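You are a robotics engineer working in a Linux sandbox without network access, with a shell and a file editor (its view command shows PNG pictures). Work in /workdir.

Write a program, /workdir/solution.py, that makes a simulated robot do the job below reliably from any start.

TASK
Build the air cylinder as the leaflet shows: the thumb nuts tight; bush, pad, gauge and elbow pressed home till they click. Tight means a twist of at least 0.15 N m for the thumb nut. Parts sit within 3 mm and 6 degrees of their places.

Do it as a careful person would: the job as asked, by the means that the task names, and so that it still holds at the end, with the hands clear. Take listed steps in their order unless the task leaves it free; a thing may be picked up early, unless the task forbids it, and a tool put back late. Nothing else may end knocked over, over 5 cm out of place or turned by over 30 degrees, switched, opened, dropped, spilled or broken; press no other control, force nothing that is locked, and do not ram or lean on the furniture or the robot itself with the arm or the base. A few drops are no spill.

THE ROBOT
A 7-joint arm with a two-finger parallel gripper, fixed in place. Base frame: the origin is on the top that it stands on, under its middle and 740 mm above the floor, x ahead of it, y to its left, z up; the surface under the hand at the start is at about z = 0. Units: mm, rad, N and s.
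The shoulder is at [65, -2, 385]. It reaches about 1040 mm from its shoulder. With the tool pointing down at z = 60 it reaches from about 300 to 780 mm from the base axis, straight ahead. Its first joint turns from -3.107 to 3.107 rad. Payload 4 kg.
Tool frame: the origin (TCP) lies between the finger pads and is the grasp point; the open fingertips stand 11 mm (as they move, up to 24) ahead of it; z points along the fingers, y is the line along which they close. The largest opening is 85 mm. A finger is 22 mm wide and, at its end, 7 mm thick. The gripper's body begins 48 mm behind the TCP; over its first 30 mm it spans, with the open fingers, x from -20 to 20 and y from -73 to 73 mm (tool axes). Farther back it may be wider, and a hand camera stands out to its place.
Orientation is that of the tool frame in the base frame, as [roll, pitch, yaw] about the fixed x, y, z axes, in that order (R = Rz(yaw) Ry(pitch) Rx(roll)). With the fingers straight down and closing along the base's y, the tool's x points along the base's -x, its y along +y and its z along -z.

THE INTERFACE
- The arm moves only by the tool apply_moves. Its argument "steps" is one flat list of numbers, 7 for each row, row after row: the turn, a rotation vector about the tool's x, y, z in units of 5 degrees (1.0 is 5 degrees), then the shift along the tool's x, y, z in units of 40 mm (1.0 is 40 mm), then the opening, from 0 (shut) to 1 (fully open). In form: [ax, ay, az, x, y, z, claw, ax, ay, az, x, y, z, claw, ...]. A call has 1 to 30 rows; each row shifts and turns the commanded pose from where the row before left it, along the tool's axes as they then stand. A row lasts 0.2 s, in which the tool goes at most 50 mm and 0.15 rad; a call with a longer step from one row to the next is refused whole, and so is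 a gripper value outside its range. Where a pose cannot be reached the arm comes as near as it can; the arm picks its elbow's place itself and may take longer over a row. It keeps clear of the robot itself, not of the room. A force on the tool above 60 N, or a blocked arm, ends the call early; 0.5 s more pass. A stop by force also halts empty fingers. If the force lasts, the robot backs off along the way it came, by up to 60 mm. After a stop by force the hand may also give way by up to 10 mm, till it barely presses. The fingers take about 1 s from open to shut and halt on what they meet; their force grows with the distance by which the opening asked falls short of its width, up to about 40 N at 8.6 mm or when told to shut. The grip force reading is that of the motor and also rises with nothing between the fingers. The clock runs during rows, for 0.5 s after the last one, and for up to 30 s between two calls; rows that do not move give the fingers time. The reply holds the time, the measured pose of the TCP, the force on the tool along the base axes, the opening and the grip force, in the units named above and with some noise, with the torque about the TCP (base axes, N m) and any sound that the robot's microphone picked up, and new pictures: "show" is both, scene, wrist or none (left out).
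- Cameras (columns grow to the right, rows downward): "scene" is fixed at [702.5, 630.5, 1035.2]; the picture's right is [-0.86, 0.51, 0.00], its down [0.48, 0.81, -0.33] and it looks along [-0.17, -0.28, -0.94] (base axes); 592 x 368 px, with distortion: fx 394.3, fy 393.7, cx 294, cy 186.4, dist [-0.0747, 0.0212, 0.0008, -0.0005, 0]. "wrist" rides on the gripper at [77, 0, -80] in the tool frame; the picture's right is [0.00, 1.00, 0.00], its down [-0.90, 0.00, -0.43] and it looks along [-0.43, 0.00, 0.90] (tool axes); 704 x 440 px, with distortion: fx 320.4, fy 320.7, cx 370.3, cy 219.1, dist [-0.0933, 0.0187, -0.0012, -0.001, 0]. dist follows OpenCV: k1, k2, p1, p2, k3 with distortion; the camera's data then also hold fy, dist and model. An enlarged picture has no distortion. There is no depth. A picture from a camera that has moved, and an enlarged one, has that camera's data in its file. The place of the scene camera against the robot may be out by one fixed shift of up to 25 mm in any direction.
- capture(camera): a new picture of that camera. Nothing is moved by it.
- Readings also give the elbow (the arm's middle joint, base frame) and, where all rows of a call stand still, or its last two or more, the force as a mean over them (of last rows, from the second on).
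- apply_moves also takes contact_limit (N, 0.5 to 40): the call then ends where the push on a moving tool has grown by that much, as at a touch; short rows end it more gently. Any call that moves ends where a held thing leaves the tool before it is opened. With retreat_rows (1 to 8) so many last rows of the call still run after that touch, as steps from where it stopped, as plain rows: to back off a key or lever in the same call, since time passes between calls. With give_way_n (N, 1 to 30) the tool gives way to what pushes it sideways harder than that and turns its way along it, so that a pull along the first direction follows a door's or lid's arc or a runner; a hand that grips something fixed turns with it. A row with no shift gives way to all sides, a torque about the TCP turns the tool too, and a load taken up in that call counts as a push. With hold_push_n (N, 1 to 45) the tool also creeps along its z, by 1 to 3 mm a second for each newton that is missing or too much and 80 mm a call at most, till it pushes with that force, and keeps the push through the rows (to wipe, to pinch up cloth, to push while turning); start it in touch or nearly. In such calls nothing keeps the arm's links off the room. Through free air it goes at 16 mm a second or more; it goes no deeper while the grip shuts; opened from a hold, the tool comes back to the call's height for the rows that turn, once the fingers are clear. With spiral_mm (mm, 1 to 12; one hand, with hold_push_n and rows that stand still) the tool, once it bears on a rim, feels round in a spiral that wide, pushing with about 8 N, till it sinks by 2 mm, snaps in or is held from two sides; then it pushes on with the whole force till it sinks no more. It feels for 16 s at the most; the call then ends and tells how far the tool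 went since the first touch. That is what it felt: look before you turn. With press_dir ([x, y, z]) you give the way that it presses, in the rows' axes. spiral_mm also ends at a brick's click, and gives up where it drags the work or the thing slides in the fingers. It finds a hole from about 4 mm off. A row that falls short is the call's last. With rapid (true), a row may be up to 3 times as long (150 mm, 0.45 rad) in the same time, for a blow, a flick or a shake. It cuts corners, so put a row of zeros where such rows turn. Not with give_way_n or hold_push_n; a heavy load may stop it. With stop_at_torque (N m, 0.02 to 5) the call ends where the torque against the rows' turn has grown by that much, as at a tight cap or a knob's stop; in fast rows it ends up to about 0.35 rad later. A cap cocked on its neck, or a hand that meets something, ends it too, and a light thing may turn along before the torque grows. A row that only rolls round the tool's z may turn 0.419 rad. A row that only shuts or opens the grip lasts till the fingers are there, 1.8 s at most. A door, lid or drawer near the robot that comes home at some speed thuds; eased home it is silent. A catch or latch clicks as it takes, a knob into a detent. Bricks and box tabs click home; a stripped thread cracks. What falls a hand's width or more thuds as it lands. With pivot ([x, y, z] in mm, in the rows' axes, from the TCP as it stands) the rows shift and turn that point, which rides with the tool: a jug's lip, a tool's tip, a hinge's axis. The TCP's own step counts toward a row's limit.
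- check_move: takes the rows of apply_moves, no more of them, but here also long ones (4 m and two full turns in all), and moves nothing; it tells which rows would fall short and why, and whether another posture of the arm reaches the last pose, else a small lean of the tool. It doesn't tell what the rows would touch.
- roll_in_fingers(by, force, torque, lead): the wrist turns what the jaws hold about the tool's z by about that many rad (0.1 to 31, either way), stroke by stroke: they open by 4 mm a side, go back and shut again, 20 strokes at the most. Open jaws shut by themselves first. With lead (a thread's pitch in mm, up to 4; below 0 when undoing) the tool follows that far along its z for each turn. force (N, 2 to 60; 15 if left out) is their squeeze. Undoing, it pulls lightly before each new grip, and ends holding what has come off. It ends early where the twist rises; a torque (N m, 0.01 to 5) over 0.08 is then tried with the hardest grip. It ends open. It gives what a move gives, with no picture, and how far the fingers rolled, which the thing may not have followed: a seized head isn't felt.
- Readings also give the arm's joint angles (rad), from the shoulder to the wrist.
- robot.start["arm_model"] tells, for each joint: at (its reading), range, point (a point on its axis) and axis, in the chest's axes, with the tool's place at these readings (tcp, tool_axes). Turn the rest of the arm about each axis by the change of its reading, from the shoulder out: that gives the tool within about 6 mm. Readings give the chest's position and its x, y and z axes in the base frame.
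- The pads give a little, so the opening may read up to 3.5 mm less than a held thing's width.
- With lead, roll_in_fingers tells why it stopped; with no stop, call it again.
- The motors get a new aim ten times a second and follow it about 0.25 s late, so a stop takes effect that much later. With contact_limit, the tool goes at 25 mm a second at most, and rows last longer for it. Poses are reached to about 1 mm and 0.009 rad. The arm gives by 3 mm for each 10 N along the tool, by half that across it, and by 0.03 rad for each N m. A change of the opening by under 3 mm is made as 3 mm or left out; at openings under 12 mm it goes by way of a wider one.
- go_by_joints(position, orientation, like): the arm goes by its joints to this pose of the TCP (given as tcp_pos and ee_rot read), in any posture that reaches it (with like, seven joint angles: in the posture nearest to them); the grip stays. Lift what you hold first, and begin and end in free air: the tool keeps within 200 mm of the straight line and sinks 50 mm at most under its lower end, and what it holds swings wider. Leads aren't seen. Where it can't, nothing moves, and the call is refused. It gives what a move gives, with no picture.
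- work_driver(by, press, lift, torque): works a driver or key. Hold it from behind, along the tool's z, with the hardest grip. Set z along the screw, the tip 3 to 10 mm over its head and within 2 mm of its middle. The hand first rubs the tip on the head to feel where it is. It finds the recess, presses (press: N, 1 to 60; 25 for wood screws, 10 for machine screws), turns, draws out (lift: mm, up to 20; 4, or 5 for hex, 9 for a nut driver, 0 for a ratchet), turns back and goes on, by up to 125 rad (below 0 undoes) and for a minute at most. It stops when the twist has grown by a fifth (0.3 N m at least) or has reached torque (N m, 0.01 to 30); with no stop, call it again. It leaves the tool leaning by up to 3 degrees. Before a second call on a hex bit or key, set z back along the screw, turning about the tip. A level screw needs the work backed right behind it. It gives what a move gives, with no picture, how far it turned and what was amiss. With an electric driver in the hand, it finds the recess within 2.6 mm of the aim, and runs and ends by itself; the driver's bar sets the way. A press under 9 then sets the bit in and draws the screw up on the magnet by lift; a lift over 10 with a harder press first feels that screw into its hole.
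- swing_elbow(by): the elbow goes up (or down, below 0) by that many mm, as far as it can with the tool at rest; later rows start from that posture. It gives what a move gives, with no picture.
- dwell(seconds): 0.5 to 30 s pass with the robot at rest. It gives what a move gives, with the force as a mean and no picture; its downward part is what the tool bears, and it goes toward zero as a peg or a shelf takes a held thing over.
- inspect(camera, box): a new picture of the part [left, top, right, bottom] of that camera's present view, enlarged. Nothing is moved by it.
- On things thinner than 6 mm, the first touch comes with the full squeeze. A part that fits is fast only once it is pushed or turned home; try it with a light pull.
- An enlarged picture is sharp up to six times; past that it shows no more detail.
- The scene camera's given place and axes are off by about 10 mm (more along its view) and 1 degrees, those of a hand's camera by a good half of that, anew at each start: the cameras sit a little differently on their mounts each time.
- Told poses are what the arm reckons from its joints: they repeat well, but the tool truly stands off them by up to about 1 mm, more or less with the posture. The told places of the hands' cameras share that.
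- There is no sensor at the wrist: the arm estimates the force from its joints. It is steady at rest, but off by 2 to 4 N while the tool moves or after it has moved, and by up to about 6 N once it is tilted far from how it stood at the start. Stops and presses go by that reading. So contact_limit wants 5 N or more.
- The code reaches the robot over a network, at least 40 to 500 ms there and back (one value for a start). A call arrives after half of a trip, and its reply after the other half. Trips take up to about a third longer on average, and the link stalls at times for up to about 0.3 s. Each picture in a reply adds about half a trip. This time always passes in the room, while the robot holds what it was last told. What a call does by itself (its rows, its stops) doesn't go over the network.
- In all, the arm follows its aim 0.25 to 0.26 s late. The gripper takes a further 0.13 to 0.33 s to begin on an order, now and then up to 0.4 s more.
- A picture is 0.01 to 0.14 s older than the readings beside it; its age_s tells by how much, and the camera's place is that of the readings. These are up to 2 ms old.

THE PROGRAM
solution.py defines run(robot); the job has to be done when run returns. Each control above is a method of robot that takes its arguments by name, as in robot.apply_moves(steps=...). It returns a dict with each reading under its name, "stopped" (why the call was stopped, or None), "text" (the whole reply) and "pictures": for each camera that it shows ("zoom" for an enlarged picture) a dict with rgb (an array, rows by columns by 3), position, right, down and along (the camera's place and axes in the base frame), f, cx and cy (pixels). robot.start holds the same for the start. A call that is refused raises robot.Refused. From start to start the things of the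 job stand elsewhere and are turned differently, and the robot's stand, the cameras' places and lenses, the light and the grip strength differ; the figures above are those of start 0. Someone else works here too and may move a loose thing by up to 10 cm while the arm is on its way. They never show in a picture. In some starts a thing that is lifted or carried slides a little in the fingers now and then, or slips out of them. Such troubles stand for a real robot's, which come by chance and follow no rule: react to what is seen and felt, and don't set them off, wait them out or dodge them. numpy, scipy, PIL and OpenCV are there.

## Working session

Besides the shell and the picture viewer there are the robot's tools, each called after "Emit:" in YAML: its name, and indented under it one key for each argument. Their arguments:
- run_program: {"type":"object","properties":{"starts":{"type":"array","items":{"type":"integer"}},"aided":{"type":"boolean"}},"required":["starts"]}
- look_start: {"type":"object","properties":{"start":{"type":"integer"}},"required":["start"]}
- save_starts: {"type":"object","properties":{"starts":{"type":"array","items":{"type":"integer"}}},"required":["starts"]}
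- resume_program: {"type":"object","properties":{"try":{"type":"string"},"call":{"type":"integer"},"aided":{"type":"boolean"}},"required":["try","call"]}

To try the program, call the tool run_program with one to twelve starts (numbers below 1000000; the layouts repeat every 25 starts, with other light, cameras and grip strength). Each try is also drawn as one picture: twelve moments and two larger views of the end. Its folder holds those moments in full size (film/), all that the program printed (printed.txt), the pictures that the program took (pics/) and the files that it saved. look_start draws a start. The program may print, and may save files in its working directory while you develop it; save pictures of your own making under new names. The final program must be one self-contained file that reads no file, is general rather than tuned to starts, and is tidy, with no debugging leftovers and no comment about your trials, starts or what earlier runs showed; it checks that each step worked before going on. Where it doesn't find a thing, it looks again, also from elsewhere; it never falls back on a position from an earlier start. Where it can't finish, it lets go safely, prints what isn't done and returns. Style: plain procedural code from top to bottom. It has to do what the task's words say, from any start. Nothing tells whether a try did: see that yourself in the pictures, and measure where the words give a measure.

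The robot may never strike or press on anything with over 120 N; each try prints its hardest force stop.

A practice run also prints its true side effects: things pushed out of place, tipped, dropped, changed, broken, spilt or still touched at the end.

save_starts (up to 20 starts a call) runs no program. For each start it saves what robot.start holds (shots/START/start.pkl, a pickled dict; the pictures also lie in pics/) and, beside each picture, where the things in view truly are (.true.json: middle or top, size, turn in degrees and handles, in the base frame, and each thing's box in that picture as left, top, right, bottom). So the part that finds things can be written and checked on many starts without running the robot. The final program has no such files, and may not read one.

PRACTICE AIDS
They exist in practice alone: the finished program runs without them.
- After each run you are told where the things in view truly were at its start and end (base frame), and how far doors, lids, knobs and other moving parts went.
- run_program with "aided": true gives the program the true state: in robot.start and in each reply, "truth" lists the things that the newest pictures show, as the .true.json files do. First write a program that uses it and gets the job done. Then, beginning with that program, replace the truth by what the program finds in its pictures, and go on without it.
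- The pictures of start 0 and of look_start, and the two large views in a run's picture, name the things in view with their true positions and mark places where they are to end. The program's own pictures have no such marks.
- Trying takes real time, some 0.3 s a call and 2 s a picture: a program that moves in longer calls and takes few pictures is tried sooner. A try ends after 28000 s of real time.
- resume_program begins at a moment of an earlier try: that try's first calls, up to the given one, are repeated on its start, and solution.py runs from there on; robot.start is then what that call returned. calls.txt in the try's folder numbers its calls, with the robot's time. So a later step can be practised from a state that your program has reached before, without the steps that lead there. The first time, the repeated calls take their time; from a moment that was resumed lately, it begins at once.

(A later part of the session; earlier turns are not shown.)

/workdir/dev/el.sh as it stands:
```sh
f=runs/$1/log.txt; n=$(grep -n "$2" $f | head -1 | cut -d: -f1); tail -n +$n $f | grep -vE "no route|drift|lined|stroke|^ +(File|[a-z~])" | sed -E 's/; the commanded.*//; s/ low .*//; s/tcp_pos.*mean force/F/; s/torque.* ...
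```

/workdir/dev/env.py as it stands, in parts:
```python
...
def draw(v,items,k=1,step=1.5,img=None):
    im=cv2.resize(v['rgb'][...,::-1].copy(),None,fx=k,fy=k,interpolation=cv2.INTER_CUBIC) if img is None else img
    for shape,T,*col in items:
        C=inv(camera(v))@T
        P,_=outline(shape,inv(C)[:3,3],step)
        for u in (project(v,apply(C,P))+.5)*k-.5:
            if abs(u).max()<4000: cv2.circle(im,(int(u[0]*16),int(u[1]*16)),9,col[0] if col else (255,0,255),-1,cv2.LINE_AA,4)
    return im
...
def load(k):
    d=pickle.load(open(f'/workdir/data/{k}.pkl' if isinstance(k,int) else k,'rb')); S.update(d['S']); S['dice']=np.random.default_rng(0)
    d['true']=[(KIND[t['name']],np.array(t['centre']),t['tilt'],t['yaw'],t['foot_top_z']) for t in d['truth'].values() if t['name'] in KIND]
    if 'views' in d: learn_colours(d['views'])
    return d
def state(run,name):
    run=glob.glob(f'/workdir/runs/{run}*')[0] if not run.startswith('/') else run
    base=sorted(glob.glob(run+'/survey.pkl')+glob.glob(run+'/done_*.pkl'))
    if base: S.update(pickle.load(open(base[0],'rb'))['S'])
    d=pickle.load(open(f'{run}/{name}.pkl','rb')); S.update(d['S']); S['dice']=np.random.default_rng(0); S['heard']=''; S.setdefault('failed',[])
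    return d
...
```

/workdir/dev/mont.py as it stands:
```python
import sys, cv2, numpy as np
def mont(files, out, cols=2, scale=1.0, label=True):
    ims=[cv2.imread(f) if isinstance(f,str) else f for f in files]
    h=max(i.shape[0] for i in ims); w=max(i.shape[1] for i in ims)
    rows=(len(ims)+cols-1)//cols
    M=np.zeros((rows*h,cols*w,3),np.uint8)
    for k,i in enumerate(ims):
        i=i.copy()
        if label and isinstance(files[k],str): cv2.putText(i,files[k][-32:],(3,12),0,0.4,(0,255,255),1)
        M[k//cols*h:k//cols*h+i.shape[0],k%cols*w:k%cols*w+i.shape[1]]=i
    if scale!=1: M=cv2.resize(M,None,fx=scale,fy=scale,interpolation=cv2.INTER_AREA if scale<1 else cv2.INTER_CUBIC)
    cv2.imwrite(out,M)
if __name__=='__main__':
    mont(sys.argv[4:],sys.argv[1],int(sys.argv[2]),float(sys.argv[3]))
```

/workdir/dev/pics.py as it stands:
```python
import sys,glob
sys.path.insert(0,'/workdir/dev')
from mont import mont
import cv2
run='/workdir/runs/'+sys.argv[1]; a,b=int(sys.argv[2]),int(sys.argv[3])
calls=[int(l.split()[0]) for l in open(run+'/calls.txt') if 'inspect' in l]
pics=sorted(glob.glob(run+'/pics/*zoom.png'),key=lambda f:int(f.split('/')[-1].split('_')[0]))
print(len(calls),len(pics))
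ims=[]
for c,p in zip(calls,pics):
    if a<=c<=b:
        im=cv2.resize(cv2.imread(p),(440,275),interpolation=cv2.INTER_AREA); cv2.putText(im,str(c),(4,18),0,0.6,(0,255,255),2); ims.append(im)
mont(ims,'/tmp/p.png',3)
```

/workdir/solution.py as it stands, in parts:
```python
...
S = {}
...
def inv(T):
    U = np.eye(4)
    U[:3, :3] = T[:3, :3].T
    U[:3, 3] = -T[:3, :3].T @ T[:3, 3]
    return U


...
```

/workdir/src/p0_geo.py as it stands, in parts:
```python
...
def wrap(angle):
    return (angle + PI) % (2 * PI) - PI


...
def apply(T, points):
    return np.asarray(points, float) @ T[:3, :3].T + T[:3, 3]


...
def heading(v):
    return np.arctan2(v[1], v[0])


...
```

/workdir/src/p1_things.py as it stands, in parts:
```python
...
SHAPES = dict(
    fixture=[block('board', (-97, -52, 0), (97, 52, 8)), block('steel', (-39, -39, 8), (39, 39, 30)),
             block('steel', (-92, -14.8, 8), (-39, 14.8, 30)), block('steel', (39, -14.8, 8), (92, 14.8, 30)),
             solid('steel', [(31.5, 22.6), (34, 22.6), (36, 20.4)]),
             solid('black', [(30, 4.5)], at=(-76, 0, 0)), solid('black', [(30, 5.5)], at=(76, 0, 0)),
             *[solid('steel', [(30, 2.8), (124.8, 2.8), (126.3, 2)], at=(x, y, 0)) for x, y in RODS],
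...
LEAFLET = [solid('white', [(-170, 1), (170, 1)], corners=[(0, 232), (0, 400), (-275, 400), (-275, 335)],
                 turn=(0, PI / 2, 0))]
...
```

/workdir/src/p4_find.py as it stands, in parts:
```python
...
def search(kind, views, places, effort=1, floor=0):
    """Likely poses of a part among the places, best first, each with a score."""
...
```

```bash
cd /workdir && cat src/p9_run.py && cat dev/hook.py && cat dev/ed.py
```

```text
# ---------------------------------------------------------------- the job

def prepare(robot):
    """Finds the fixture and measures the camera's place on the hand."""
    S.clear()
    lens = robot.start['pictures']['wrist']
    take_readings(robot.start)
    mount = inv(S['tool']) @ camera_pose(lens)
    S.update({'told mount': mount}, robot=robot, arm=robot.start['arm_model'], lens=lens, mount=mount, opening=WIDEST,
             held=None, swung=False, things=[], mistaken=[], failed=[], heard='', room=skin(STAND, 12)[0], clutter=np.zeros((0, 3)), table=280,
             dice=np.random.default_rng(0))
    unfold_arm()
    scene = robot.start['pictures']['scene']
    furnish(facing_leaflet(upright(find_fixture(scene)), scene))
    straighten_arm()
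    S['table'] = 150
    furnish(facing_ports(*calibrate(S['fixture'])))
    S['things'] = [dict(kind='fixture', pose=S['fixture'], fitted=True)]


def seat_of(kind, number=0):
    x, y = RODS[number] if kind == 'nut' else dict(gauge=(-76, 0), elbow=(76, 0)).get(kind, (0, 0))
    return S['fixture'] @ frame((x, y, HEIGHTS[kind][3]))


def loose(kinds):
    """The loose parts of these kinds, the nearest to the fixture first."""
    return sorted((t for t in S['things'] if t['kind'] in kinds and not t['fitted']),
                  key=lambda t: np.linalg.norm((t['pose'] - S['fixture'])[:2, 3]))


def apart(a, b):
    return cKDTree(apply(a['pose'], cloud(a['kind']))).query(apply(b['pose'], cloud(b['kind'])))[0].min()


def free_hand():
    """Puts down a part that is still held: where it was taken, or else on a bare place."""
    thing = S['held']
    if thing is None:
        return
    leave = thing['source']
    if any(T is leave['tool'] for T in S['failed']):
        spot, R = bench(thing)[0], placed(leave['pose'], (0, 0, 0))
        pose = placed(spin(Z, heading(spot - SHOULDER) - heading(leave['pose'][:3, 3] - SHOULDER)) @ R,
                      spot - lowest(thing['kind'], R) * Z)
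        leave = dict(leave, pose=pose, tool=pose @ inv(thing['grip']))
    put_down(thing, leave)


def move_aside(thing):
    """Puts a loose part on a bare place."""
    for _ in range(7):
        try:
            free_hand()
            move = locate(thing) and (plan_move(thing, None) or plan_drag(thing))
            if not move:
                return
            if move['to'] == 'open':
                drag(thing, move['tool'], move['shift'])
            elif pick(thing, move):
                return put_down(thing, move['leave'])
        except RuntimeError as trouble:
            print(f'Trying again: {trouble}.')
            note('TROUBLE', trouble)


def make_room():
    """Moves parts that lean on an earlier one, or that the growing cylinder would put out of reach."""
    for thing in loose(ORDER[1:]):
        kind, known = thing['kind'], S['things']
        earlier = ORDER[:ORDER.index(kind) + 4 * (kind == 'nut')]
        in_the_way = any(apart(thing, t) < 4 and abs(thing['pose'][2, 2]) < 0.99 and kind == 'piston' for t in loose(earlier))
        if not in_the_way and np.linalg.norm((thing['pose'] - S['fixture'])[:2, 3]) < 140:
            S['things'] = [t for t in known if t is thing or t['kind'] not in earlier]
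            S['things'] += [dict(kind=k, pose=seat_of(k, earlier[:i].count(k)), fitted=True) for i, k in enumerate(earlier)]
            move = plan_move(thing, None)
            S['things'], in_the_way = known, not move or move['cost'] > 5
        note('room', kind, in_the_way)
        if in_the_way:
            move_aside(thing)


def next_move(kind, seat):
    """Finds a loose part of this kind, if need be by looking round afresh, and plans its next move (None if in its seat)."""
    for skew in (None, 0.9, -0.9):
        if skew is not None:
            take_stock(survey(skew))
            S['mistaken'] = []
        for thing in loose([kind]):
            if not locate(thing):
                S['mistaken'].append((kind, thing['pose']))
                S['things'] = [t for t in S['things'] if t is not thing]
                continue
            if stands_in(thing, seat) and (kind != 'elbow' or abs(askew(thing['pose'], seat)) < 0.06):
                return thing, None
            move = plan_move(thing, seat)
            for other in [t for t in loose(ORDER) if not move and t is not thing and apart(thing, t) < 45]:
                move_aside(other)
                move = plan_move(thing, seat)
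                if move:
                    break
            move = move or plan_drag(thing)
            if move:
                note('plan', move['to'], move.get('cost'), move.get('width'), [round(np.degrees(angle_between(move[k]['tool'][:3, 2], -Z))) for k in ('take', 'leave') if k in move], np.degrees(askew(thing['pose'], seat)))
                return thing, move
    raise LookupError(f'no {kind} was found within reach')


def fasten(thing, seat):
    """Spins or presses a part that stands in its seat; returns whether it is then seen to sit right."""
    kind = thing['kind']
    if kind == 'nut':
        thing['pose'] = placed(seat, [*thing['pose'][:2, 3], seat[2, 3] + 0.1 + PITCH * thing.setdefault('turns', 0)])
        if thing['turns'] > 0.1:
            run_down(thing)
    if kind == 'elbow' and not snapped():
        off = seen_off(kind, raised(seat, 3))
        if off is None or abs(turn_of(off)[2]) > 0.06:
            return False
    if kind in PRESSED and not press_home(thing):
        return False
    off = seen_off(kind, seat)
    if kind == 'nut' and off is not None and off[2, 3] > 1.5:
        thing['turns'] = (off[2, 3] - 0.7) / PITCH
        return False
    return off is not None and (abs(off[2, 3]) < 3 or kind in PRESSED)


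def fit_part(kind, seat):
    """Brings one part into its seat, by way of the table if it has to be turned over or taken anew."""
    S['heard'], S['failed'] = '', []
    for _ in range(25):
        try:
            free_hand()
            thing, move = next_move(kind, seat)
            if move and move['to'] == 'front':
                swivel(thing, move['way'], move['side'])
            elif move and move['to'] == 'open':
                drag(thing, move['tool'], move['shift'])
            elif move:
                if not pick(thing, move):
                    continue
                if move['to'] == 'bench':
                    put_down(thing, move['leave'])
                    continue
                S['heard'], thing['turns'] = '', FREE_TURNS
                base = insert(thing, move['leave'], 12 if move['to'] == 'seat' and kind != 'nut' else 5)
                let_go(move['leave']['opening'], HEIGHTS[kind][0] - level(base) + 20)
                keep(f"in_{kind}{_D['calls']}", move=move)
            if (move is None or move['to'] == 'seat') and fasten(thing, seat):
                thing.update(pose=placed(seat, [*thing['pose'][:2, 3], seat[2, 3]]) if kind == 'nut' else seat, fitted=True)
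                return
        except RuntimeError as trouble:
            print(f'Trying again: {trouble}.')
            note('TROUBLE', trouble)
    raise LookupError(f'the {kind} would not go into its place')


def tighten_nuts():
    """Tightens the nuts crosswise, round after round, till none of them takes more than one stroke."""
    nuts = [t for t in S['things'] if t['kind'] == 'nut' and t['fitted']]
    for rounds in range(1, 7):
        if max([tighten(nut) for nut in nuts]) == 1 and rounds >= 3:
            return True
    return False


def give_up():
    """Sets down whatever is held and draws the hand clear."""
    for _ in range(2):
        try:
            free_hand()
        except RuntimeError as trouble:
            print(f'Trying again: {trouble}.')
    if S['held']:
        follow([raised(S['tool'], -S['tool'][2, 3])], stride=5, contact_limit=6)
        let_go(S['width'] + 12, 40)


def run(robot):
    left, tight = list(ORDER), False
    try:
        prepare(robot)
        views = survey()
        learn_colours(views)
        take_stock(views)
        S['table'] = 0
        keep('survey', views=views)
        make_room()
        while left:
            kind = left[0]
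            fit_part(kind, seat_of(kind, ORDER.count(kind) - left.count(kind)))
            keep(f"done_{kind}{_D['calls']}")
            left.pop(0)
            if kind == 'nut' and 'nut' not in left:
                tight = tighten_nuts()
    except (LookupError, RuntimeError, robot.Refused) as trouble:
        note(_tb.format_exc())
        print(f'Stopped: {trouble}.')
        give_up()
    left += [] if tight else ['tightening the thumb nuts']
    print(f"Not done: {', '.join(left)}." if left else 'The air cylinder is built.')

# ---- development hook
import pickle as _pk, time as _tm, traceback as _tb
np.set_printoptions(suppress=True, precision=1, linewidth=200)
cv2.setNumThreads(1)
_D = dict(calls=0, truth={}, log=open('log.txt', 'w'), clock=0)
def _fmt(a):
    return ' '.join(f'{x:.2f}' if isinstance(x, (float, np.floating)) else str(x) for x in a)
def note(*a):
    print(f"[{_D['calls']} {_D['clock']:.0f}s]", _fmt(a), file=_D['log'], flush=True)
def _strip(x):
    if isinstance(x, dict): return {k: _strip(v) for k, v in x.items() if k != 'coarse'}
    if isinstance(x, list): return [_strip(v) for v in x]
    return x
def keep(name, **data):
    st = {k: v for k, v in S.items() if isinstance(k, str) and k not in ('robot', 'odds') and (k not in ('room', 'clutter', 'bare', 'lens') or not name.startswith(('locate', 'load', 'check')))}
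    st['odds_views'] = None
    if not name.startswith(('locate', 'load', 'check')): st['odds'] = S.get('odds')
    _pk.dump(dict(S=st, truth=_D['truth'], calls=_D['calls'], **_strip(data)), open(f"{name}.pkl", 'wb'))
def _brief(r):
    return ' '.join(l for l in r['text'].split('\n') if l.split(':')[0] not in ('clock','ee_rot','joint angles','elbow','chest position','chest axes','wrist_force',"joints allow a turn about the tool's z of") and not l.startswith('truth'))[:700]
def _high(r):
    return [(t['centre'],t['tilt'],t['yaw']) for t in r.get('truth') or [] if t['name']=='thumb nut' and t['centre'][2]>100]
_call = call
def call(control, **kw):
    r = _call(control, **kw)
    _D['calls'] += 1; _D['clock'] = r.get('clock', _D['clock'])
    for t in r.get('truth') or []:
        key = t['name'] if t['name'] != 'thumb nut' else (t['name'], *[round(c / 6) for c in t['centre']])
        _D['truth'][key] = t
    if 'joint angles' in r:
        _D['q'] = r['joint angles']
        if (r['stopped'] and 'as much as was asked' not in r['stopped']) or control == 'go_by_joints' or 'sound' in r['text'] or 'click' in r['text'] or 'short' in r['text']:
            note('  <', control, r['stopped'], 'q', np.array(r['joint angles']), 'F', S['force'], '|', ' '.join(l for l in r['text'].split('\n') if l.split(':')[0] not in ('clock','tcp_pos','ee_rot','wrist_force','torque','grip_width','finger_force','joint angles','elbow','chest position','chest axes') and not l.startswith('truth'))[:300])
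    _D['reply'] = r
    return r
_run = run
def run(robot):
    t = _tm.time()
    try:
        _run(robot)
    except Exception:
        note(_tb.format_exc()); print(_tb.format_exc()[-100:])
    note('end real', _tm.time() - t, 'cpu', _tm.process_time())
def sub(f, a, b, n=1):
    f='/workdir/src/'+f
    s=open(f).read(); assert s.count(a)>=1, (f,a); open(f,'w').write(s.replace(a,b,n))
```

```bash
cd /workdir && cat src/p3_see.py | sed -n 150,268p; cat dev/env.py; cat /tmp/d.py; python3 /tmp/d.py | tail -50
```

```text
        beside[apart.max(1) < 3] = beside[apart.max(1).argmax()]
        S['aspect', kind, number] = np.c_[points[picks], paints, edge[k], along[k], beside].astype(np.float32)
    return S['aspect', kind, number]


def match(kind, poses, views):
    """How well the pictures agree with the thing at each of many poses: by colour, and by edges."""
    colour, edge, weight = np.zeros((3, len(poses)))
    for view in views:
        small, C = coarse(view), (inv(camera(view)) @ poses).astype(np.float32)
        k = np.flatnonzero(small['code'][pixels(small, C[:, :3, :3] @ middle(kind) + C[:, :3, 3])] != UNSEEN)
        if not len(k):
            continue
        R, t = C[k, :3, :3], C[k, None, :3, 3]
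        numbers, which = np.unique((-(t @ R)[:, 0] @ ASPECTS.T).argmax(1), return_inverse=True)
        samples = np.array([aspect(kind, n) for n in numbers])[which]
        R = R.transpose(0, 2, 1)
        code, beside = (small['code'][pixels(small, samples[..., i:i + 3] @ R + t)] for i in (0, 10))
        paint, P, D = samples[..., 3].astype(int), samples[..., 4:7] @ R + t, samples[..., 7:10] @ R
        du, dv = (D[..., i] * P[..., 2] - P[..., i] * D[..., 2] for i in (0, 1))
        e = small['edges'][pixels(small, P)].astype(np.float32)
        colour[k] += (S['odds'][paint, code].astype(np.float32) - 0.7 * S['odds'][paint, beside].astype(np.float32).clip(0)).mean(1)
        edge[k] += ((e[..., 0] * (dv * dv - du * du) - e[..., 1] * 2 * du * dv) / (du * du + dv * dv + 1e-6)).mean(1)
        weight[k] += (code != UNSEEN).mean(1)
    return colour / (weight + 0.4), edge / (weight + 0.4)


def merit(kind, poses, views):
    colour, edge = match(kind, poses, views)
    return 0.25 * colour + edge


def height(kind):
    return max(s['outer'][-1, 0] for s in SHAPES[kind])


def middle(kind):
    return Z * min(25, height(kind) / 2)


def climb(kind, poses, views, shift, turn, rounds=8, brood=24):
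    """Improves each pose by ever smaller random changes; returns the poses, best first, and their merits."""
    for size in np.geomspace(1, 0.12, rounds):
        young = np.repeat(poses, brood, 0)
        change = S['dice'].normal(size=(len(young), 6)) * size * np.r_[shift, turn]
        change[::brood] = 0
        centre = young[:, :3, :3] @ middle(kind) + young[:, :3, 3]
        young[:, :3, :3] = turns(change[:, 3:]) @ young[:, :3, :3]
        young[:, :3, 3] = centre + change[:, :3] - young[:, :3, :3] @ middle(kind)
        merits = merit(kind, young, views).reshape(-1, brood)
        poses = young[np.arange(len(poses)) * brood + merits.argmax(1)]
    order = np.argsort(-merits.max(1))
    return poses[order], merits.max(1)[order]


def measure(view, shape, T, span, screens=()):
    """Finds the shape's edges in a picture within span mm of where the pose T puts them.

    Gives points of the shape, the planes through the camera on which they were seen, and weights."""
    C = inv(camera(view)) @ T
    step = max(1.0, 3 / view['scale'])
    P, D = outline(shape, inv(C)[:3, 3], step, moved([*hand_shape(view), *screens], inv(T)))
    seen = apply(C, P)
    uv = project(view, seen)
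    k = (uv > 4).all(1) & (uv < np.array(view['rgb'].shape[1::-1]) - 5).all(1) & (seen[:, 2] > 20)
    if k.sum() < 8:
        return None
    P, uv = P[k], uv[k]
    along = unit(project(view, apply(C, P + 0.1 * D[k])) - uv)
    across = along[:, ::-1] * [1, -1]
    span = max(1.5, span * view['f'] / seen[k, 2].mean())
    t = np.arange(-int(span) - 3, int(span) + 4.0)
    smooth = cv2.GaussianBlur(view['rgb'].astype(np.float32), (0, 0), 0.8)
    spots = uv[:, None] + t[:, None] * across[:, None]
    line = sum(cv2.remap(smooth, (spots + s * along[:, None]).astype(np.float32), None, cv2.INTER_LINEAR,
                         borderMode=cv2.BORDER_REPLICATE) for s in (-1.5, 0, 1.5)) / 3
    slope = np.linalg.norm(line[:, 2:] - line[:, :-2], axis=2) / 2
    a, b, c, t = slope[:, :-2], slope[:, 1:-1], slope[:, 2:], t[2:-2]
    appeal = np.where((b >= a) & (b > c), np.sqrt(b), 0) * np.exp(-0.7 * (t / span) ** 2)
    best = np.arange(len(uv)), appeal.argmax(1)
    a, b, c = a[best], b[best], c[best]
    uv = uv + (t[best[1]] + np.clip(0.5 * (a - c) / (a - 2 * b + c - 1e-6), -0.5, 0.5))[:, None] * across
    planes = unit(np.cross(np.c_[uv - view['centre'], np.full(len(uv), view['f'])], np.c_[along, np.zeros(len(uv))]))
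    return dict(view=view, points=P, planes=planes, weights=(appeal[best] > 0) * b * b / (b * b + 12),
                trust=step / 5 / max(0.12, 0.35 / view['scale']) ** 2)


def solve(found, T, prior, pivot, slack, tolerance, with_mount=False):
    """The pose that best explains measured edges, held to the prior pose by a slack in shift and turn."""
    stiffness = 1 / np.r_[slack, [10, 10, 20, 0.03, 0.03, 0.03] if with_mount else [1e-6] * 6] ** 2
    for _ in range(4):
        centre = apply(T, pivot)
        H = np.diag(stiffness)
        g = stiffness * np.r_[centre - apply(prior, pivot), turn_of(T @ inv(prior)), np.zeros(6)]
        for m in found:
            eye, P = camera(m['view']), apply(T, m['points'])
            seen, N = apply(inv(eye), P), m['planes'] @ eye[:3, :3].T
            m['miss'] = (m['planes'] * seen).sum(1)
            J = np.c_[N, np.cross(P - centre, N), -m['planes'], np.cross(m['planes'], seen)]
            w = m['weights'] * m['trust'] / (1 + (m['miss'] / tolerance) ** 2) ** 2
            H, g = H + J.T @ (J * w[:, None]), g + J.T @ (w * m['miss'])
        x = -np.linalg.solve(H, g)
        T = frame(centre + x[:3], x[3:6]) @ frame(-centre) @ T
        if with_mount:
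            S['mount'] = S['mount'] @ frame(x[6:9], x[9:])
    return T


def fit(views, shape, T, slack, pivot=(0, 0, 0), spans=(2.5, 1.5, 0.8, 0.5), screens=(), prior=None):
    """Refines a pose on the edges; also tells what share of the outline lies on one."""
    prior = T if prior is None else prior
    for span in spans:
        found = [m for m in (measure(view, shape, T, span, screens) for view in views) if m]
        if not found:
            return T, 0.0
        T = solve(found, T, prior, pivot, slack, max(0.4, 0.7 * span))
    return T, np.concatenate([m['weights'] * (abs(m['miss']) < max(0.45, 0.9 / m['view']['scale'])) for m in found]).mean()


import sys,pickle,glob,json,time,os
sys.path.insert(0,'/workdir/dev')
for _f in sorted(glob.glob('/workdir/src/p*.py')): exec(compile(open(_f).read(),_f,'exec'))
from mont import mont
np.set_printoptions(suppress=True,precision=2,linewidth=170)
def note(*a): pass
S['dice']=np.random.default_rng(0); S['failed']=[]
def draw(v,items,k=1,step=1.5,img=None):
    im=cv2.resize(v['rgb'][...,::-1].copy(),None,fx=k,fy=k,interpolation=cv2.INTER_CUBIC) if img is None else img
    for shape,T,*col in items:
        C=inv(camera(v))@T
        P,_=outline(shape,inv(C)[:3,3],step)
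        for u in (project(v,apply(C,P))+.5)*k-.5:
            if abs(u).max()<4000: cv2.circle(im,(int(u[0]*16),int(u[1]*16)),9,col[0] if col else (255,0,255),-1,cv2.LINE_AA,4)
    return im
def crop(v,items,P,size,out=300,step=1.5):
    Pc=apply(inv(camera(v)),P); k=out/(size*v['f']/Pc[2]); u=project(v,Pc)
    A=np.array([[k,0,out/2-k*u[0]],[0,k,out/2-k*u[1]]])
    w=dict(v,rgb=cv2.warpAffine(v['rgb'],A,(out,out),flags=cv2.INTER_CUBIC if k>1 else cv2.INTER_AREA),f=v['f']*k,centre=v['centre']*k+A[:,2])
    return draw(w,items,1,step)
KIND={'clear barrel':'barrel','piston':'piston','stop tube':'tube','bumper ring':'ring','return spring':'spring','front cap':'cap','thumb nut':'nut','guide bush':'bush','rod pad':'pad','small gauge':'gauge','port elbow':'elbow'}
def load(k):
    d=pickle.load(open(f'/workdir/data/{k}.pkl' if isinstance(k,int) else k,'rb')); S.update(d['S']); S['dice']=np.random.default_rng(0)
    d['true']=[(KIND[t['name']],np.array(t['centre']),t['tilt'],t['yaw'],t['foot_top_z']) for t in d['truth'].values() if t['name'] in KIND]
    if 'views' in d: learn_colours(d['views'])
    return d
def state(run,name):
    run=glob.glob(f'/workdir/runs/{run}*')[0] if not run.startswith('/') else run
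    base=sorted(glob.glob(run+'/survey.pkl')+glob.glob(run+'/done_*.pkl'))
    if base: S.update(pickle.load(open(base[0],'rb'))['S'])
    d=pickle.load(open(f'{run}/{name}.pkl','rb')); S.update(d['S']); S['dice']=np.random.default_rng(0); S['heard']=''; S.setdefault('failed',[])
    return d
def ik_to(goal):
    j=S['joints'].copy()
    for g in between(S['tool'],goal,60):
        for _ in range(3):
            T,points,axes=links(j); J=np.c_[np.cross(axes,T[:3,3]-points),axes].T
            j=j+J.T@np.linalg.solve(J@J.T+1e-6*np.eye(6),np.r_[(g-T)[:3,3],turn_of(g@inv(T))])
    S['joints'],S['tool']=j,goal
exec(open('/workdir/dev/env.py').read())
import re
for run in sorted(glob.glob('/workdir/runs/03[567]*')):
    S.update(pickle.load(open(run+'/survey.pkl','rb'))['S'])
    L=open(run+'/log.txt').read().split('\n')
    for i,l in enumerate(L):
        if 'TROUBLE' in l and 'slipped' in l:
            m=re.search(r'row (\d+).* q \[([^\]]*)\]',L[i-1])
            if not m: print(run[-12:],l); continue
            T=links(np.array(m.group(2).split(),float))[0]
            g=[x for x in L[:i] if 'gripped' in x][-1]
            nxt=[x for x in L[i:i+12] if '  at ' in x or 'stock' in x][:1]
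            print(run[-12:],l.split()[4],'dt',int(L[i-1].split()[1][:-2])-int(g.split()[1][:-2]),'tool(fix)',apply(inv(S['fixture']),T[:3,3]).round(),'|',nxt and re.sub(r' +',' ',nxt[0].split(']',1)[1])[:110])
/035_start12 elbow dt 2 tool(fix) [  61. -320.   56.] |  at [568.6 53.9 10.6] tilt 93.71 low 0.49 moved [ 6.9 23.6 10.7]
/035_start14 nut dt 6 tool(fix) [-15.  83. 214.] |  at [609.6 -81.3 21.9] tilt 179.17 low 0.89 moved [-0.2 50.4 21.4]
/035_start15 nut dt 6 tool(fix) [-55. -86. 179.] |  at [599.1 292. 0. ] tilt 0.70 low 0.00 moved [ 3.2 25.9 -0.1]
/035_start16 bush dt 5 tool(fix) [ 86.  15. 179.] |  at [561.7 307.9 34.5] tilt 179.10 low 9.54 moved [74.3 -0.3 9.5]
/035_start18 nut dt 4 tool(fix) [ 192. -187.  228.] |  at [729.5 4.1 21.1] tilt 178.65 low 0.11 moved [-20.4 -44.6 0.1]
/035_start21 nut dt 4 tool(fix) [ 32. 163. 195.] |  at [ 691.2 -107.2 -1.1] tilt 17.30 low -2.75 moved [ 3.6 -18.9 -1.6]
s/035_start5 nut dt 3 tool(fix) [-101.   67.   72.] |  at [467.2 344.6 6.3] tilt 66.25 low 0.57 moved [19.7 -7.6 7.8]
s/035_start5 nut dt 6 tool(fix) [ 128. -246.   69.] |  at [707.7 83.6 4.8] tilt 64.51 low -0.79 moved [62.9 48.4 -0.2]
036_start201 nut dt 8 tool(fix) [  1. -82. 217.] |  at 1.69 [547.2 5.2 10.4] tilt 89.32 low -0.51 moved [ 0.7 1. -3.8]
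036_start202 nut dt 4 tool(fix) [ -52. -135.  193.] |  at 1.77 [577.2 316.6 0.2] tilt 0.16 low 0.23 moved [ 1.1 -0.8 0.2]
036_start205 nut dt 2 tool(fix) [  85. -227.  106.] |  at 1.80 [601.8 52.9 6.2] tilt 65.00 low 0.60 moved [ 2.3 -15.9 0.2]
036_start208 nut dt 3 tool(fix) [ 185. -129.  116.] |  at 1.73 [ 582.2 -373.2 22.9] tilt 149.63 low -0.11 moved [24.6 31.6 3.3]
036_start208 nut dt 1 tool(fix) [238. 250.   1.] |  at 1.98 [ 954.8 -224.5 0. ] tilt 0.45 low 0.02 moved [19.5 3. -0.1]
036_start208 elbow dt 2 tool(fix) [  24. -354.   67.] |  stock elbow 0.82 [214.8 63.3 27.5] 177.26
036_start215 ring dt 5 tool(fix) [ 148. -177.   69.] |  at 2.01 [431.8 336.5 0.3] tilt 0.19 low 0.28 moved [ 28.7 -29.9 0.3]
036_start218 nut dt 2 tool(fix) [  -2. -141.   72.] |  at 1.95 [539.1 112.6 0.3] tilt 0.28 low 0.33 moved [0.6 4.3 0.3]
036_start221 spring dt 5 tool(fix) [-112.  139.  219.] |  at 1.24 [582.4 0.3 17. ] tilt 91.01 low 1.15 moved [-14.2 5.2 -3.4]
036_start221 cap dt 5 tool(fix) [ -36. -168.  232.] |  at 1.73 [ 444.9 -258.6 0.1] tilt 0.27 low 0.08 moved [-13.9 -7.4 0.1]
036_start221 nut dt 5 tool(fix) [ -0. 126. 184.] |  at 1.70 [664.6 -46.1 -0.1] tilt 0.85 low -0.09 moved [ 5.3 10.4 0. ]
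037_start211 ring dt 7 tool(fix) [-173.   92.  249.] |  stock nut 1.81 [673.3 233. 19.5] 1.15
037_start219 elbow dt 14 tool(fix) [-353.  270.  147.] | []
037_start219 pad dt 3 tool(fix) [ 42. 114.  80.] |  at 1.79 [596.6 372.2 -0. ] tilt 0.63 low -0.01 moved [ 0.1 0.4 -0. ]
037_start223 barrel dt 3 tool(fix) [ -77. -161.  130.] |  at 1.31 [477.6 152.3 24.6] tilt 90.01 low -2.31 moved [115.1 85.7 24.6]
037_start223 tube dt 6 tool(fix) [ 184. -213.  218.] |  at 1.40 [652. 22. 11.5] tilt 86.17 low -0.65 moved [ 12.4 -36.2 11. ]
037_start243 tube dt 9 tool(fix) [  2.  34. 249.] |  stock ring 1.79 [224.7 474.2 5.6] 3.10
```

```bash
cd /workdir && cat > /tmp/g.py <<'E'
import glob,re,collections,numpy as np
D=collections.defaultdict(list)
for run in sorted(glob.glob('/workdir/runs/03[4567]*')):
    L=open(run+'/log.txt').read().split('\n'); kind=None
    for i,l in enumerate(L):
        m=re.search(r'\] pick (\w+)',l)
        if m: kind=m.group(1)
        m=re.search(r'gripped ([\d.]+) of ([\d.]+) off \[([^\]]*)\]',l)
        if m:
            off=np.array(m.group(3).split(),float)
            D[kind,float(m.group(2))].append((float(m.group(1))-float(m.group(2)),off[2],run[-12:]))
for k,v in sorted(D.items()):
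    d=np.array([x[0] for x in v]); z=np.array([x[1] for x in v])
    print(k,len(v),'dw',np.percentile(d,[0,10,50,90,100]).round(1),'dz',np.percentile(z,[0,10,50,90,100]).round(1),[ (round(x[0],1),x[1],x[2][-11:]) for x in v if abs(x[0]-np.median(d))>1.3 or x[1]<-1.5][:6])
E
python3 /tmp/g.py; grep -n "tube" runs/037_start243/log.txt | head -20; sh dev/el.sh 037_start243 "locate tube" 16 200
```

```text
('barrel', 54.0) 34 dw [-0.5 -0.5 -0.4  0.   0.1] dz [-1.  -0.6 -0.3  0.3  0.7] []
('bush', 18.0) 3 dw [-0.9 -0.9 -0.8 -0.5 -0.4] dz [-0.8 -0.7 -0.4  0.5  0.7] []
('bush', 28.0) 31 dw [-1.2 -0.7 -0.4  0.1  0.1] dz [-1.4 -0.6  0.   0.3  0.5] []
('cap', 30.0) 30 dw [-0.1 -0.1  0.   0.1  0.1] dz [-1.1 -0.6 -0.2  0.   0.5] []
('elbow', 10.0) 3 dw [-0.1 -0.1  0.   0.1  0.1] dz [-0.1 -0.1 -0.1  0.2  0.3] []
('elbow', 13.0) 1 dw [0.6 0.6 0.6 0.6 0.6] dz [0. 0. 0. 0. 0.] []
('elbow', 16.0) 1 dw [2.8 2.8 2.8 2.8 2.8] dz [-0.2 -0.2 -0.2 -0.2 -0.2] []
('elbow', 18.6) 9 dw [-2.3 -2.3 -2.2 -1.9 -1.8] dz [-1.1 -1.1 -0.1  0.3  0.5] []
('elbow', 27.2) 42 dw [-0.6 -0.4  0.   0.2  0.2] dz [-1.2 -0.7 -0.3  0.3  0.7] []
('elbow', 37.0) 22 dw [-0.3 -0.2 -0.2 -0.2  0.2] dz [-1.8 -0.9 -0.3  0.2  0.6] [(-0.2, np.float64(-1.8), '035_start18')]
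('gauge', 36.0) 28 dw [-0.9 -0.7 -0.4  0.   0. ] dz [-1.3 -0.9 -0.2  0.2  0.7] []
('nut', 22.2) 179 dw [-22.2  -1.1  -0.6  -0.1   1.4] dz [-3.  -0.7 -0.2  0.3  1. ] [(-22.2, np.float64(0.1), '035_start16'), (-22.2, np.float64(-3.0), '035_start16'), (1.4, np.float64(0.6), '035_start16'), (-10.2, np.float64(-0.3), '/035_start6'), (1.4, np.float64(0.3), '/035_start6'), (-22.2, np.float64(-0.1), '36_start205')]
('pad', 32.0) 30 dw [-32.   -0.8  -0.4   0.    0.1] dz [-1.6 -0.7 -0.2  0.3  0.8] [(-32.0, np.float64(-0.0), '035_start24'), (-32.0, np.float64(0.0), '36_start221'), (-0.4, np.float64(-1.6), '36_start221')]
('piston', 12.0) 51 dw [-0.5 -0.5  0.   0.1  0.2] dz [-0.9 -0.6 -0.1  0.3  0.6] []
('ring', 23.0) 37 dw [-23.   -0.7  -0.2  -0.1  -0.1] dz [-0.9 -0.5 -0.2  0.3  0.6] [(-23.0, np.float64(0.1), '/035_start7')]
('spring', 32.6) 33 dw [-32.6  -0.9  -0.2   0.2   0.3] dz [-0.8 -0.7 -0.3  0.1  0.3] [(-32.6, np.float64(-0.2), '37_start217')]
('tube', 24.6) 39 dw [-24.6  -0.7  -0.2   0.2   0.3] dz [-4.3 -0.9 -0.2  0.2  0.3] [(-24.6, np.float64(0.0), '035_start14'), (-24.6, np.float64(-4.3), '37_start243'), (-3.0, np.float64(-2.3), '37_start243')]
14:[56 117s] stock tube 1.78 [570.9 408.8  11.4] 0.39
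37:[79 187s] room tube False
73:[160 327s] locate tube 40.00 [1.99, 1.96]
76:[162 333s] pick tube agree 0.82 merit 0.77 shift [-0.7  0.4 -0.8] open 38.60
79:[173 355s] locate tube 40.00 [1.93, 1.9, 0.52]
82:[175 359s] pick tube agree 0.90 merit 0.92 shift [ 0.8 -0.5 -0.5] open 30.60
85:[185 376s] TROUBLE the tube slipped out of the fingers
86:[192 398s] locate tube 40.00 []
87:[197 408s] locate tube 170 []
88:[201 416s] locate tube 100 []
120:LookupError: no tube was found within reach
[160 327s] locate tube 40 [1.99, 1.96]
[160 327s] at 2 [571.1 408.4 2.5] tilt 0.31
[160 327s] plan seat 3.51 24.60 [15, 15] 78.78
[162 333s] pick tube agree 0.82 merit 0.77 shift [-0.7 0.4 -0.8] open 38.60
[165 338s] < apply_moves stopped in row 1: the held thing left the tool
[166 339s] gripped 0 of 24.60 off [-2.4 -2.2 -4.3] 24.60
[173 355s] locate tube 40 [1.93, 1.9, 0.52]
[173 355s] at 1.94 [573.7 414.3 1.9] tilt 0.49
[173 355s] plan seat 6.17 24.60 [45, 45] 79.66
[175 359s] pick tube agree 0.90 merit 0.92 shift [ 0.8 -0.5 -0.5] open 30.60
[178 363s] gripped 21.60 of 24.60 off [ 1.3 0.5 -2.3] 34.70
[184 372s] < apply_moves stopped in row 1: the held thing left the tool
[185 376s] TROUBLE the tube slipped out of the fingers
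[192 398s] locate tube 40 []
[197 408s] locate tube 170 []
[201 416s] locate tube 100 []
```

View /workdir/start0/pics/000_scene.png

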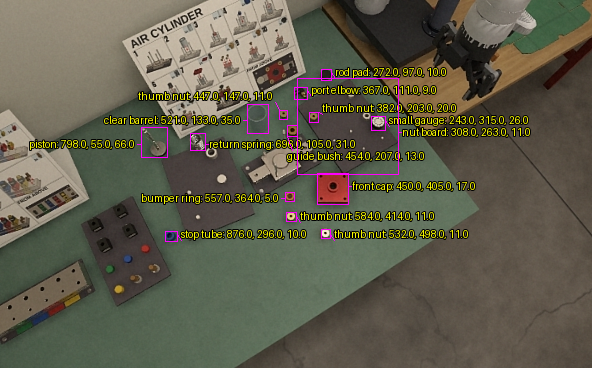

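```bash
cd /workdir && python3 dev/pics.py 037_start243 156 184; sed -n 76,86p runs/037_start243/log.txt | cut -c1-420; sed -n 160,184p runs/037_start243/calls.txt | cut -c1-200
```

```text
89 89
[162 333s] pick tube agree 0.82 merit 0.77 shift [-0.7  0.4 -0.8] open 38.60
[165 338s]   < apply_moves stopped in row 1: the held thing left the tool; the commanded pose is now the measured one q [ 0.7  1.2  0.4  1.2 -0.8  0.8 -1.6] F [-0.3  0.5 -0.8] | mean force: [-1.03, 0.0, 2.55] joints allow a turn about the tool's z of: [1.571, -5.76] stopped in row 1: the held thing left the tool; the commanded pose is now the measured one
[166 339s] gripped 0.00 of 24.60 off [-2.4 -2.2 -4.3] 24.60
[173 355s] locate tube 40.00 [1.93, 1.9, 0.52]
[173 355s]   at 1.94 [573.7 414.3   1.9] tilt 0.49 low 1.90 moved [ 2.5  6.  -0.6]
[173 355s] plan seat 6.17 24.60 [45, 45] 79.66
[175 359s] pick tube agree 0.90 merit 0.92 shift [ 0.8 -0.5 -0.5] open 30.60
[178 363s] gripped 21.60 of 24.60 off [ 1.3  0.5 -2.3] 34.70
[184 372s]   < apply_moves stopped in row 1: the held thing left the tool; the commanded pose is now the measured one q [-0.2  1.1 -0.7  1.1 -0.2  1.3  2. ] F [-0.2  4.4 -2.4] | joints allow a turn about the tool's z of: [5.585, -1.745] heard: thud stopped in row 1: the held thing left the tool; the commanded pose is now the measured one
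[185 376s] TROUBLE the tube slipped out of the fingers
[192 398s] locate tube 40.00 []
160 327.5 s inspect
161 333.3 s apply_moves
162 333.4 s inspect
163 334.4 s apply_moves
164 336.2 s apply_moves
165 337.9 s apply_moves
166 338.7 s apply_moves
167 340.7 s apply_moves
168 341.8 s apply_moves
169 344.8 s apply_moves
170 344.9 s inspect
171 352.0 s apply_moves
172 354.6 s apply_moves
173 354.7 s inspect
174 359.1 s apply_moves
175 359.2 s inspect
176 360.2 s apply_moves
177 362.0 s apply_moves
178 363.3 s apply_moves
179 364.5 s apply_moves
180 365.7 s apply_moves
181 369.6 s apply_moves
182 370.6 s apply_moves
183 371.6 s apply_moves
184 372.0 s apply_moves
```

View /tmp/p.png

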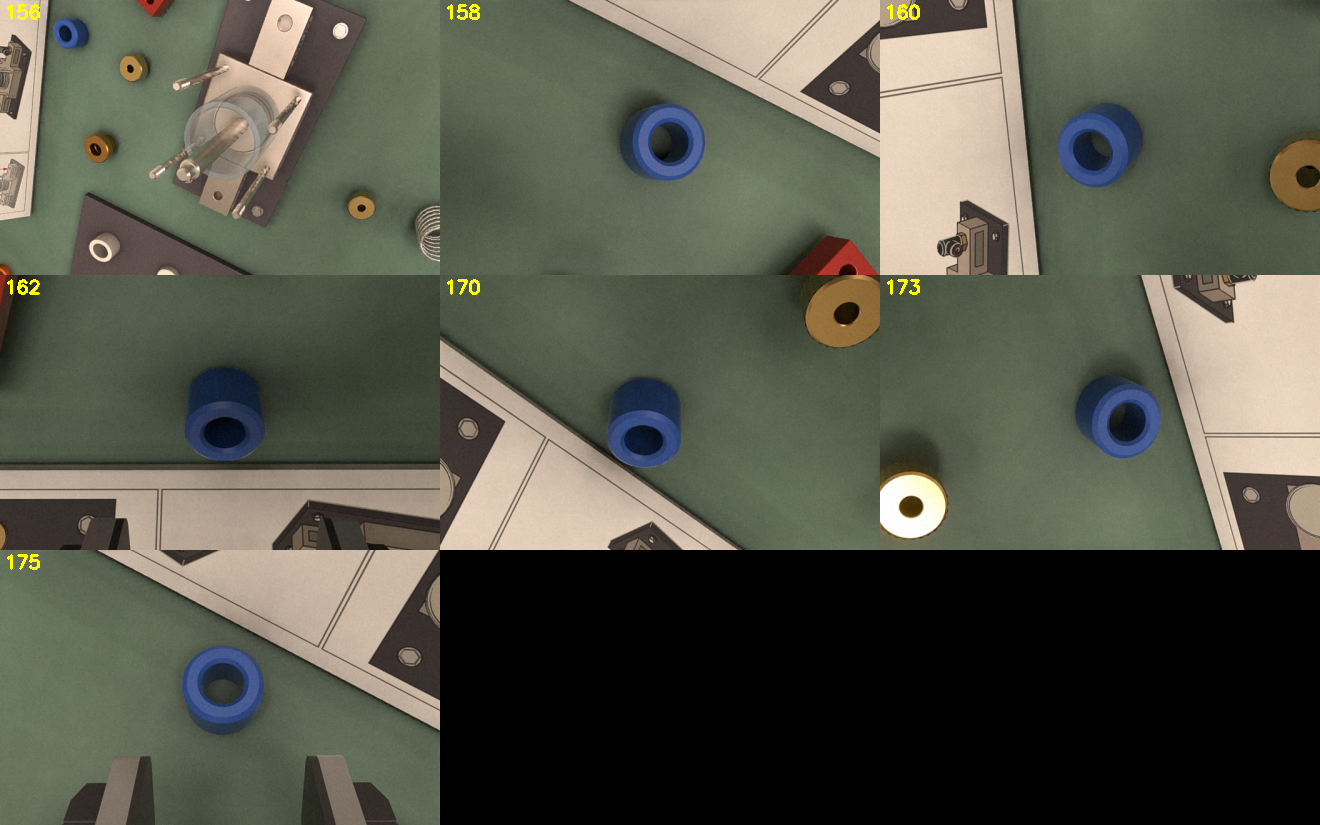

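```bash
cd /workdir && cat > /tmp/e.py <<'E'
exec(open('/workdir/dev/env.py').read())
d=state('037_start243','survey')
ims=[]
for v in d['views'][8:14]:
    ims.append(cv2.resize(draw(v,[(LEAFLET,S['fixture']),(SHAPES['fixture'],S['fixture'],(0,255,255))],1,4),(600,375)))
cv2.imwrite('/tmp/p.png',np.vstack([np.hstack(ims[:3]),np.hstack(ims[3:6])]))
print(apply(inv(S['fixture']),(571,408,0)), S['fixture'], S['mount']@inv(S['told mount']))
E
python3 /tmp/e.py; grep -h '"name"' shots/100/*.true.json | head -3; python3 - <<'E'
import json,glob
for f in glob.glob('/workdir/shots/100/**/*.true.json',recursive=True):
    d=json.load(open(f)); print(f,[t['name'] for t in (d if isinstance(d,list) else d.get('things'))])
E
```

```text
[ -0.46 181.95  -0.6 ] [[  1.     0.     0.   570.73]
 [ -0.     1.     0.   226.05]
 [  0.     0.     1.     0.6 ]
 [  0.     0.     0.     1.  ]] [[ 1.   -0.   -0.   -1.41]
 [ 0.    1.    0.   -1.6 ]
 [ 0.   -0.    1.    8.93]
 [ 0.    0.    0.    1.  ]]
/workdir/shots/100/pics/000_wrist.true.json ['clear barrel', 'piston', 'stop tube', 'bumper ring', 'return spring', 'front cap', 'thumb nut', 'thumb nut', 'thumb nut', 'thumb nut', 'guide bush', 'rod pad', 'small gauge', 'port elbow', 'air cylinder leaflet']
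/workdir/shots/100/pics/000_scene.true.json ['clear barrel', 'piston', 'stop tube', 'bumper ring', 'return spring', 'front cap', 'thumb nut', 'thumb nut', 'thumb nut', 'thumb nut', 'guide bush', 'rod pad', 'small gauge', 'port elbow', 'air cylinder leaflet']grep: shots/100/*.true.json: No such file or directory
```

View /tmp/p.png

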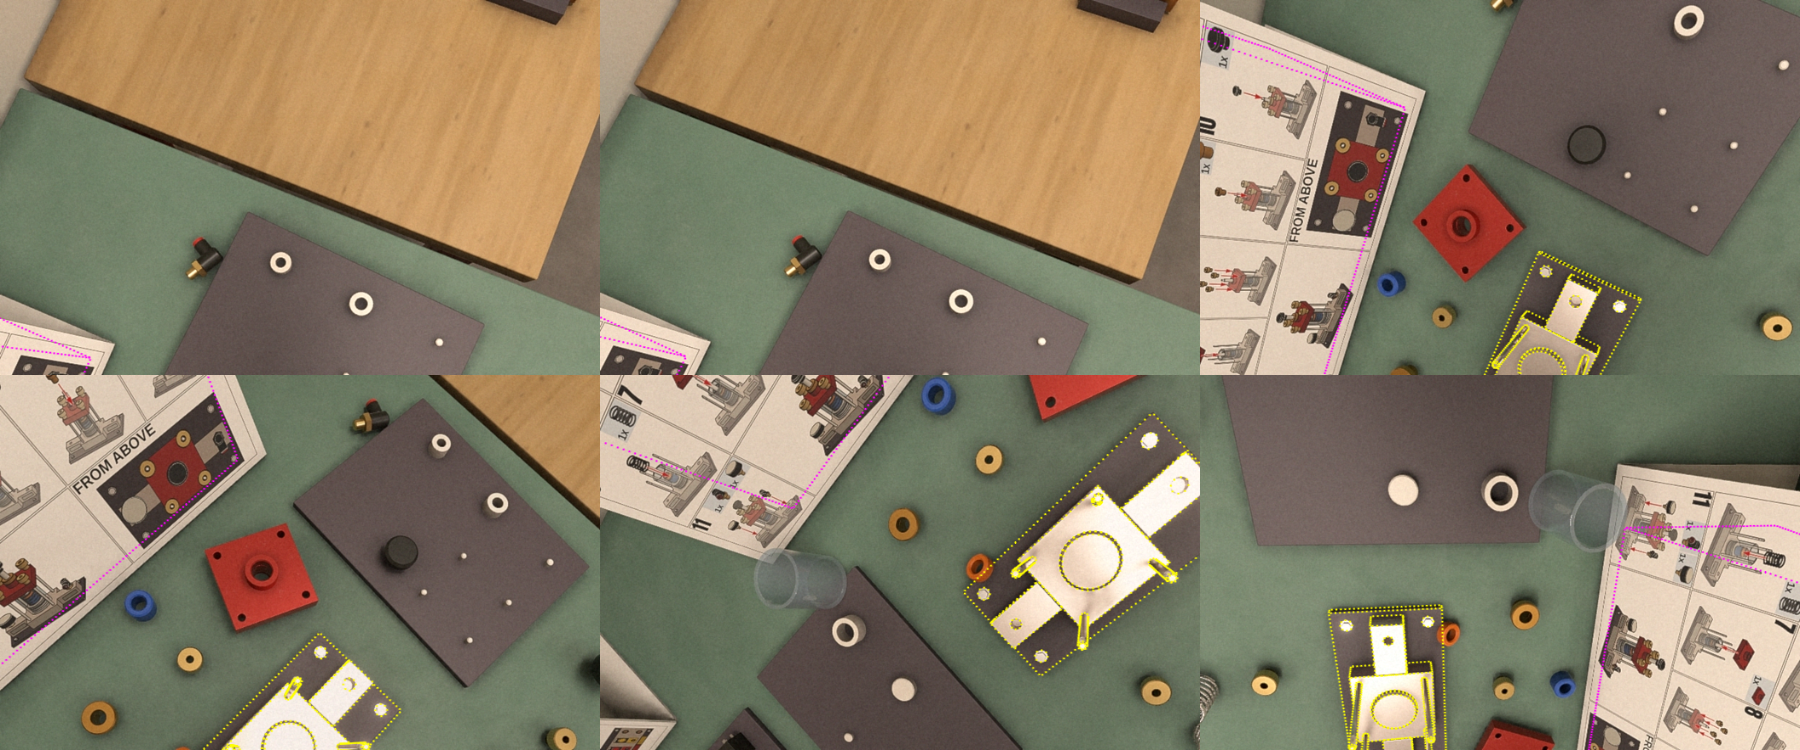

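```bash
cd /workdir && cat > /tmp/e.py <<'E'
exec(open('/workdir/dev/env.py').read())
for k in range(25):
    try: d=pickle.load(open(f'/workdir/data/{k}.pkl','rb'))
    except Exception: continue
    F=d['S']['fixture']
    for key,t in d['truth'].items():
        if 'leaflet' in t['name'] and 'air' in t['name']:
            print(k,apply(inv(F),np.array(t['centre'],float)).round(),t.get('size'),round(np.degrees(wrap(np.radians(t['yaw'])-heading(F[:3,0]))),1),t.get('tilt'),t.get('foot_top_z'))
print(t)
d=state('037_start243','survey')
P=apply(inv(S['fixture']),S['clutter'])
for z in (9,14,30,50,74,98,146,194,250):
    k=(abs(P[:,0])<60)&(abs(P[:,2]-z)<5)&(P[:,1]>150)
    if k.any(): print(z,P[k,1].min())
E
python3 /tmp/e.py
```

```text
0 [  6. 315. 133.] [420.0, 193.0, 265.0] 0.0 0 [0.0, 265.0]
1 [  3. 317. 133.] [420.0, 193.0, 265.0] -0.2 0 [0.0, 265.0]
2 [-16. 304. 133.] [420.0, 193.0, 265.0] -1.1 0 [0.0, 265.0]
3 [-45. 312. 133.] [420.0, 193.0, 265.0] -1.1 0 [0.0, 265.0]
4 [-12. 313. 133.] [420.0, 193.0, 265.0] -0.9 0 [0.0, 265.0]
5 [-29. 301. 134.] [420.0, 193.0, 265.0] -2.0 0 [0.0, 265.0]
6 [-38. 306. 133.] [420.0, 193.0, 265.0] 0.1 0 [0.0, 265.0]
7 [ 12. 306. 133.] [420.0, 193.0, 265.0] -1.0 0 [0.0, 265.0]
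8 [  1. 306. 133.] [420.0, 193.0, 265.0] -0.2 0 [0.0, 265.0]
9 [  6. 312. 133.] [420.0, 193.0, 265.0] -1.0 0 [0.0, 265.0]
10 [-74. 300. 133.] [420.0, 193.0, 265.0] 5.0 0 [0.0, 265.0]
11 [-10. 305. 133.] [420.0, 193.0, 265.0] 0.1 0 [0.0, 265.0]
12 [ -9. 295. 133.] [420.0, 193.0, 265.0] 1.1 0 [0.0, 265.0]
13 [-18. 299. 133.] [420.0, 193.0, 265.0] -2.2 0 [0.0, 265.0]
14 [ 12. 318. 134.] [420.0, 193.0, 265.0] 0.1 0 [0.0, 265.0]
15 [ -0. 307. 133.] [420.0, 193.0, 265.0] 0.0 0 [0.0, 265.0]
16 [ 21. 320. 133.] [420.0, 193.0, 265.0] -0.0 0 [0.0, 265.0]
18 [-17. 308. 133.] [420.0, 193.0, 265.0] -0.0 0 [0.0, 265.0]
19 [  0. 305. 133.] [420.0, 193.0, 265.0] 0.1 0 [0.0, 265.0]
20 [ 30. 314. 133.] [420.0, 193.0, 265.0] 1.0 0 [0.0, 265.0]
21 [ 16. 302. 133.] [420.0, 193.0, 265.0] 0.0 0 [0.0, 265.0]
22 [  1. 299. 132.] [420.0, 193.0, 265.0] -4.0 0 [0.0, 265.0]
23 [  7. 311. 133.] [420.0, 193.0, 265.0] -1.0 0 [0.0, 265.0]
24 [ -2. 312. 133.] [420.0, 193.0, 265.0] 1.0 0 [0.0, 265.0]
{'name': 'red coil cap', 'centre': [5.0, 255.0, 16.0], 'size': [19.0, 19.0, 14.0], 'yaw': 0.0, 'tilt': 0, 'foot_top_z': [9.0, 23.0]}
9 207.99999999999997
14 207.99999999999997
30 207.99999999999997
50 207.99999999999997
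74 211.99999999999991
98 211.99999999999991
146 211.99999999999991
194 211.99999999999991
250 211.99999999999991
```

```bash
cd /workdir && cp solution.py /tmp/solution_037.py && cat > solution.py <<'E'
def run(robot):
    print(robot.start['text'][:900])
    r = robot.dwell(seconds=1)
    print(r['text'][:900])
    robot.capture(camera='wrist')
    robot.capture(camera='scene')
E
python3 - <<'E'
import json,glob
for n in ('160','162','175'):
    for f in glob.glob(f'/workdir/runs/037_start243/pics/*{n}*.json'): print(f, open(f).read()[:600])
E
```

```text
(no output)
```

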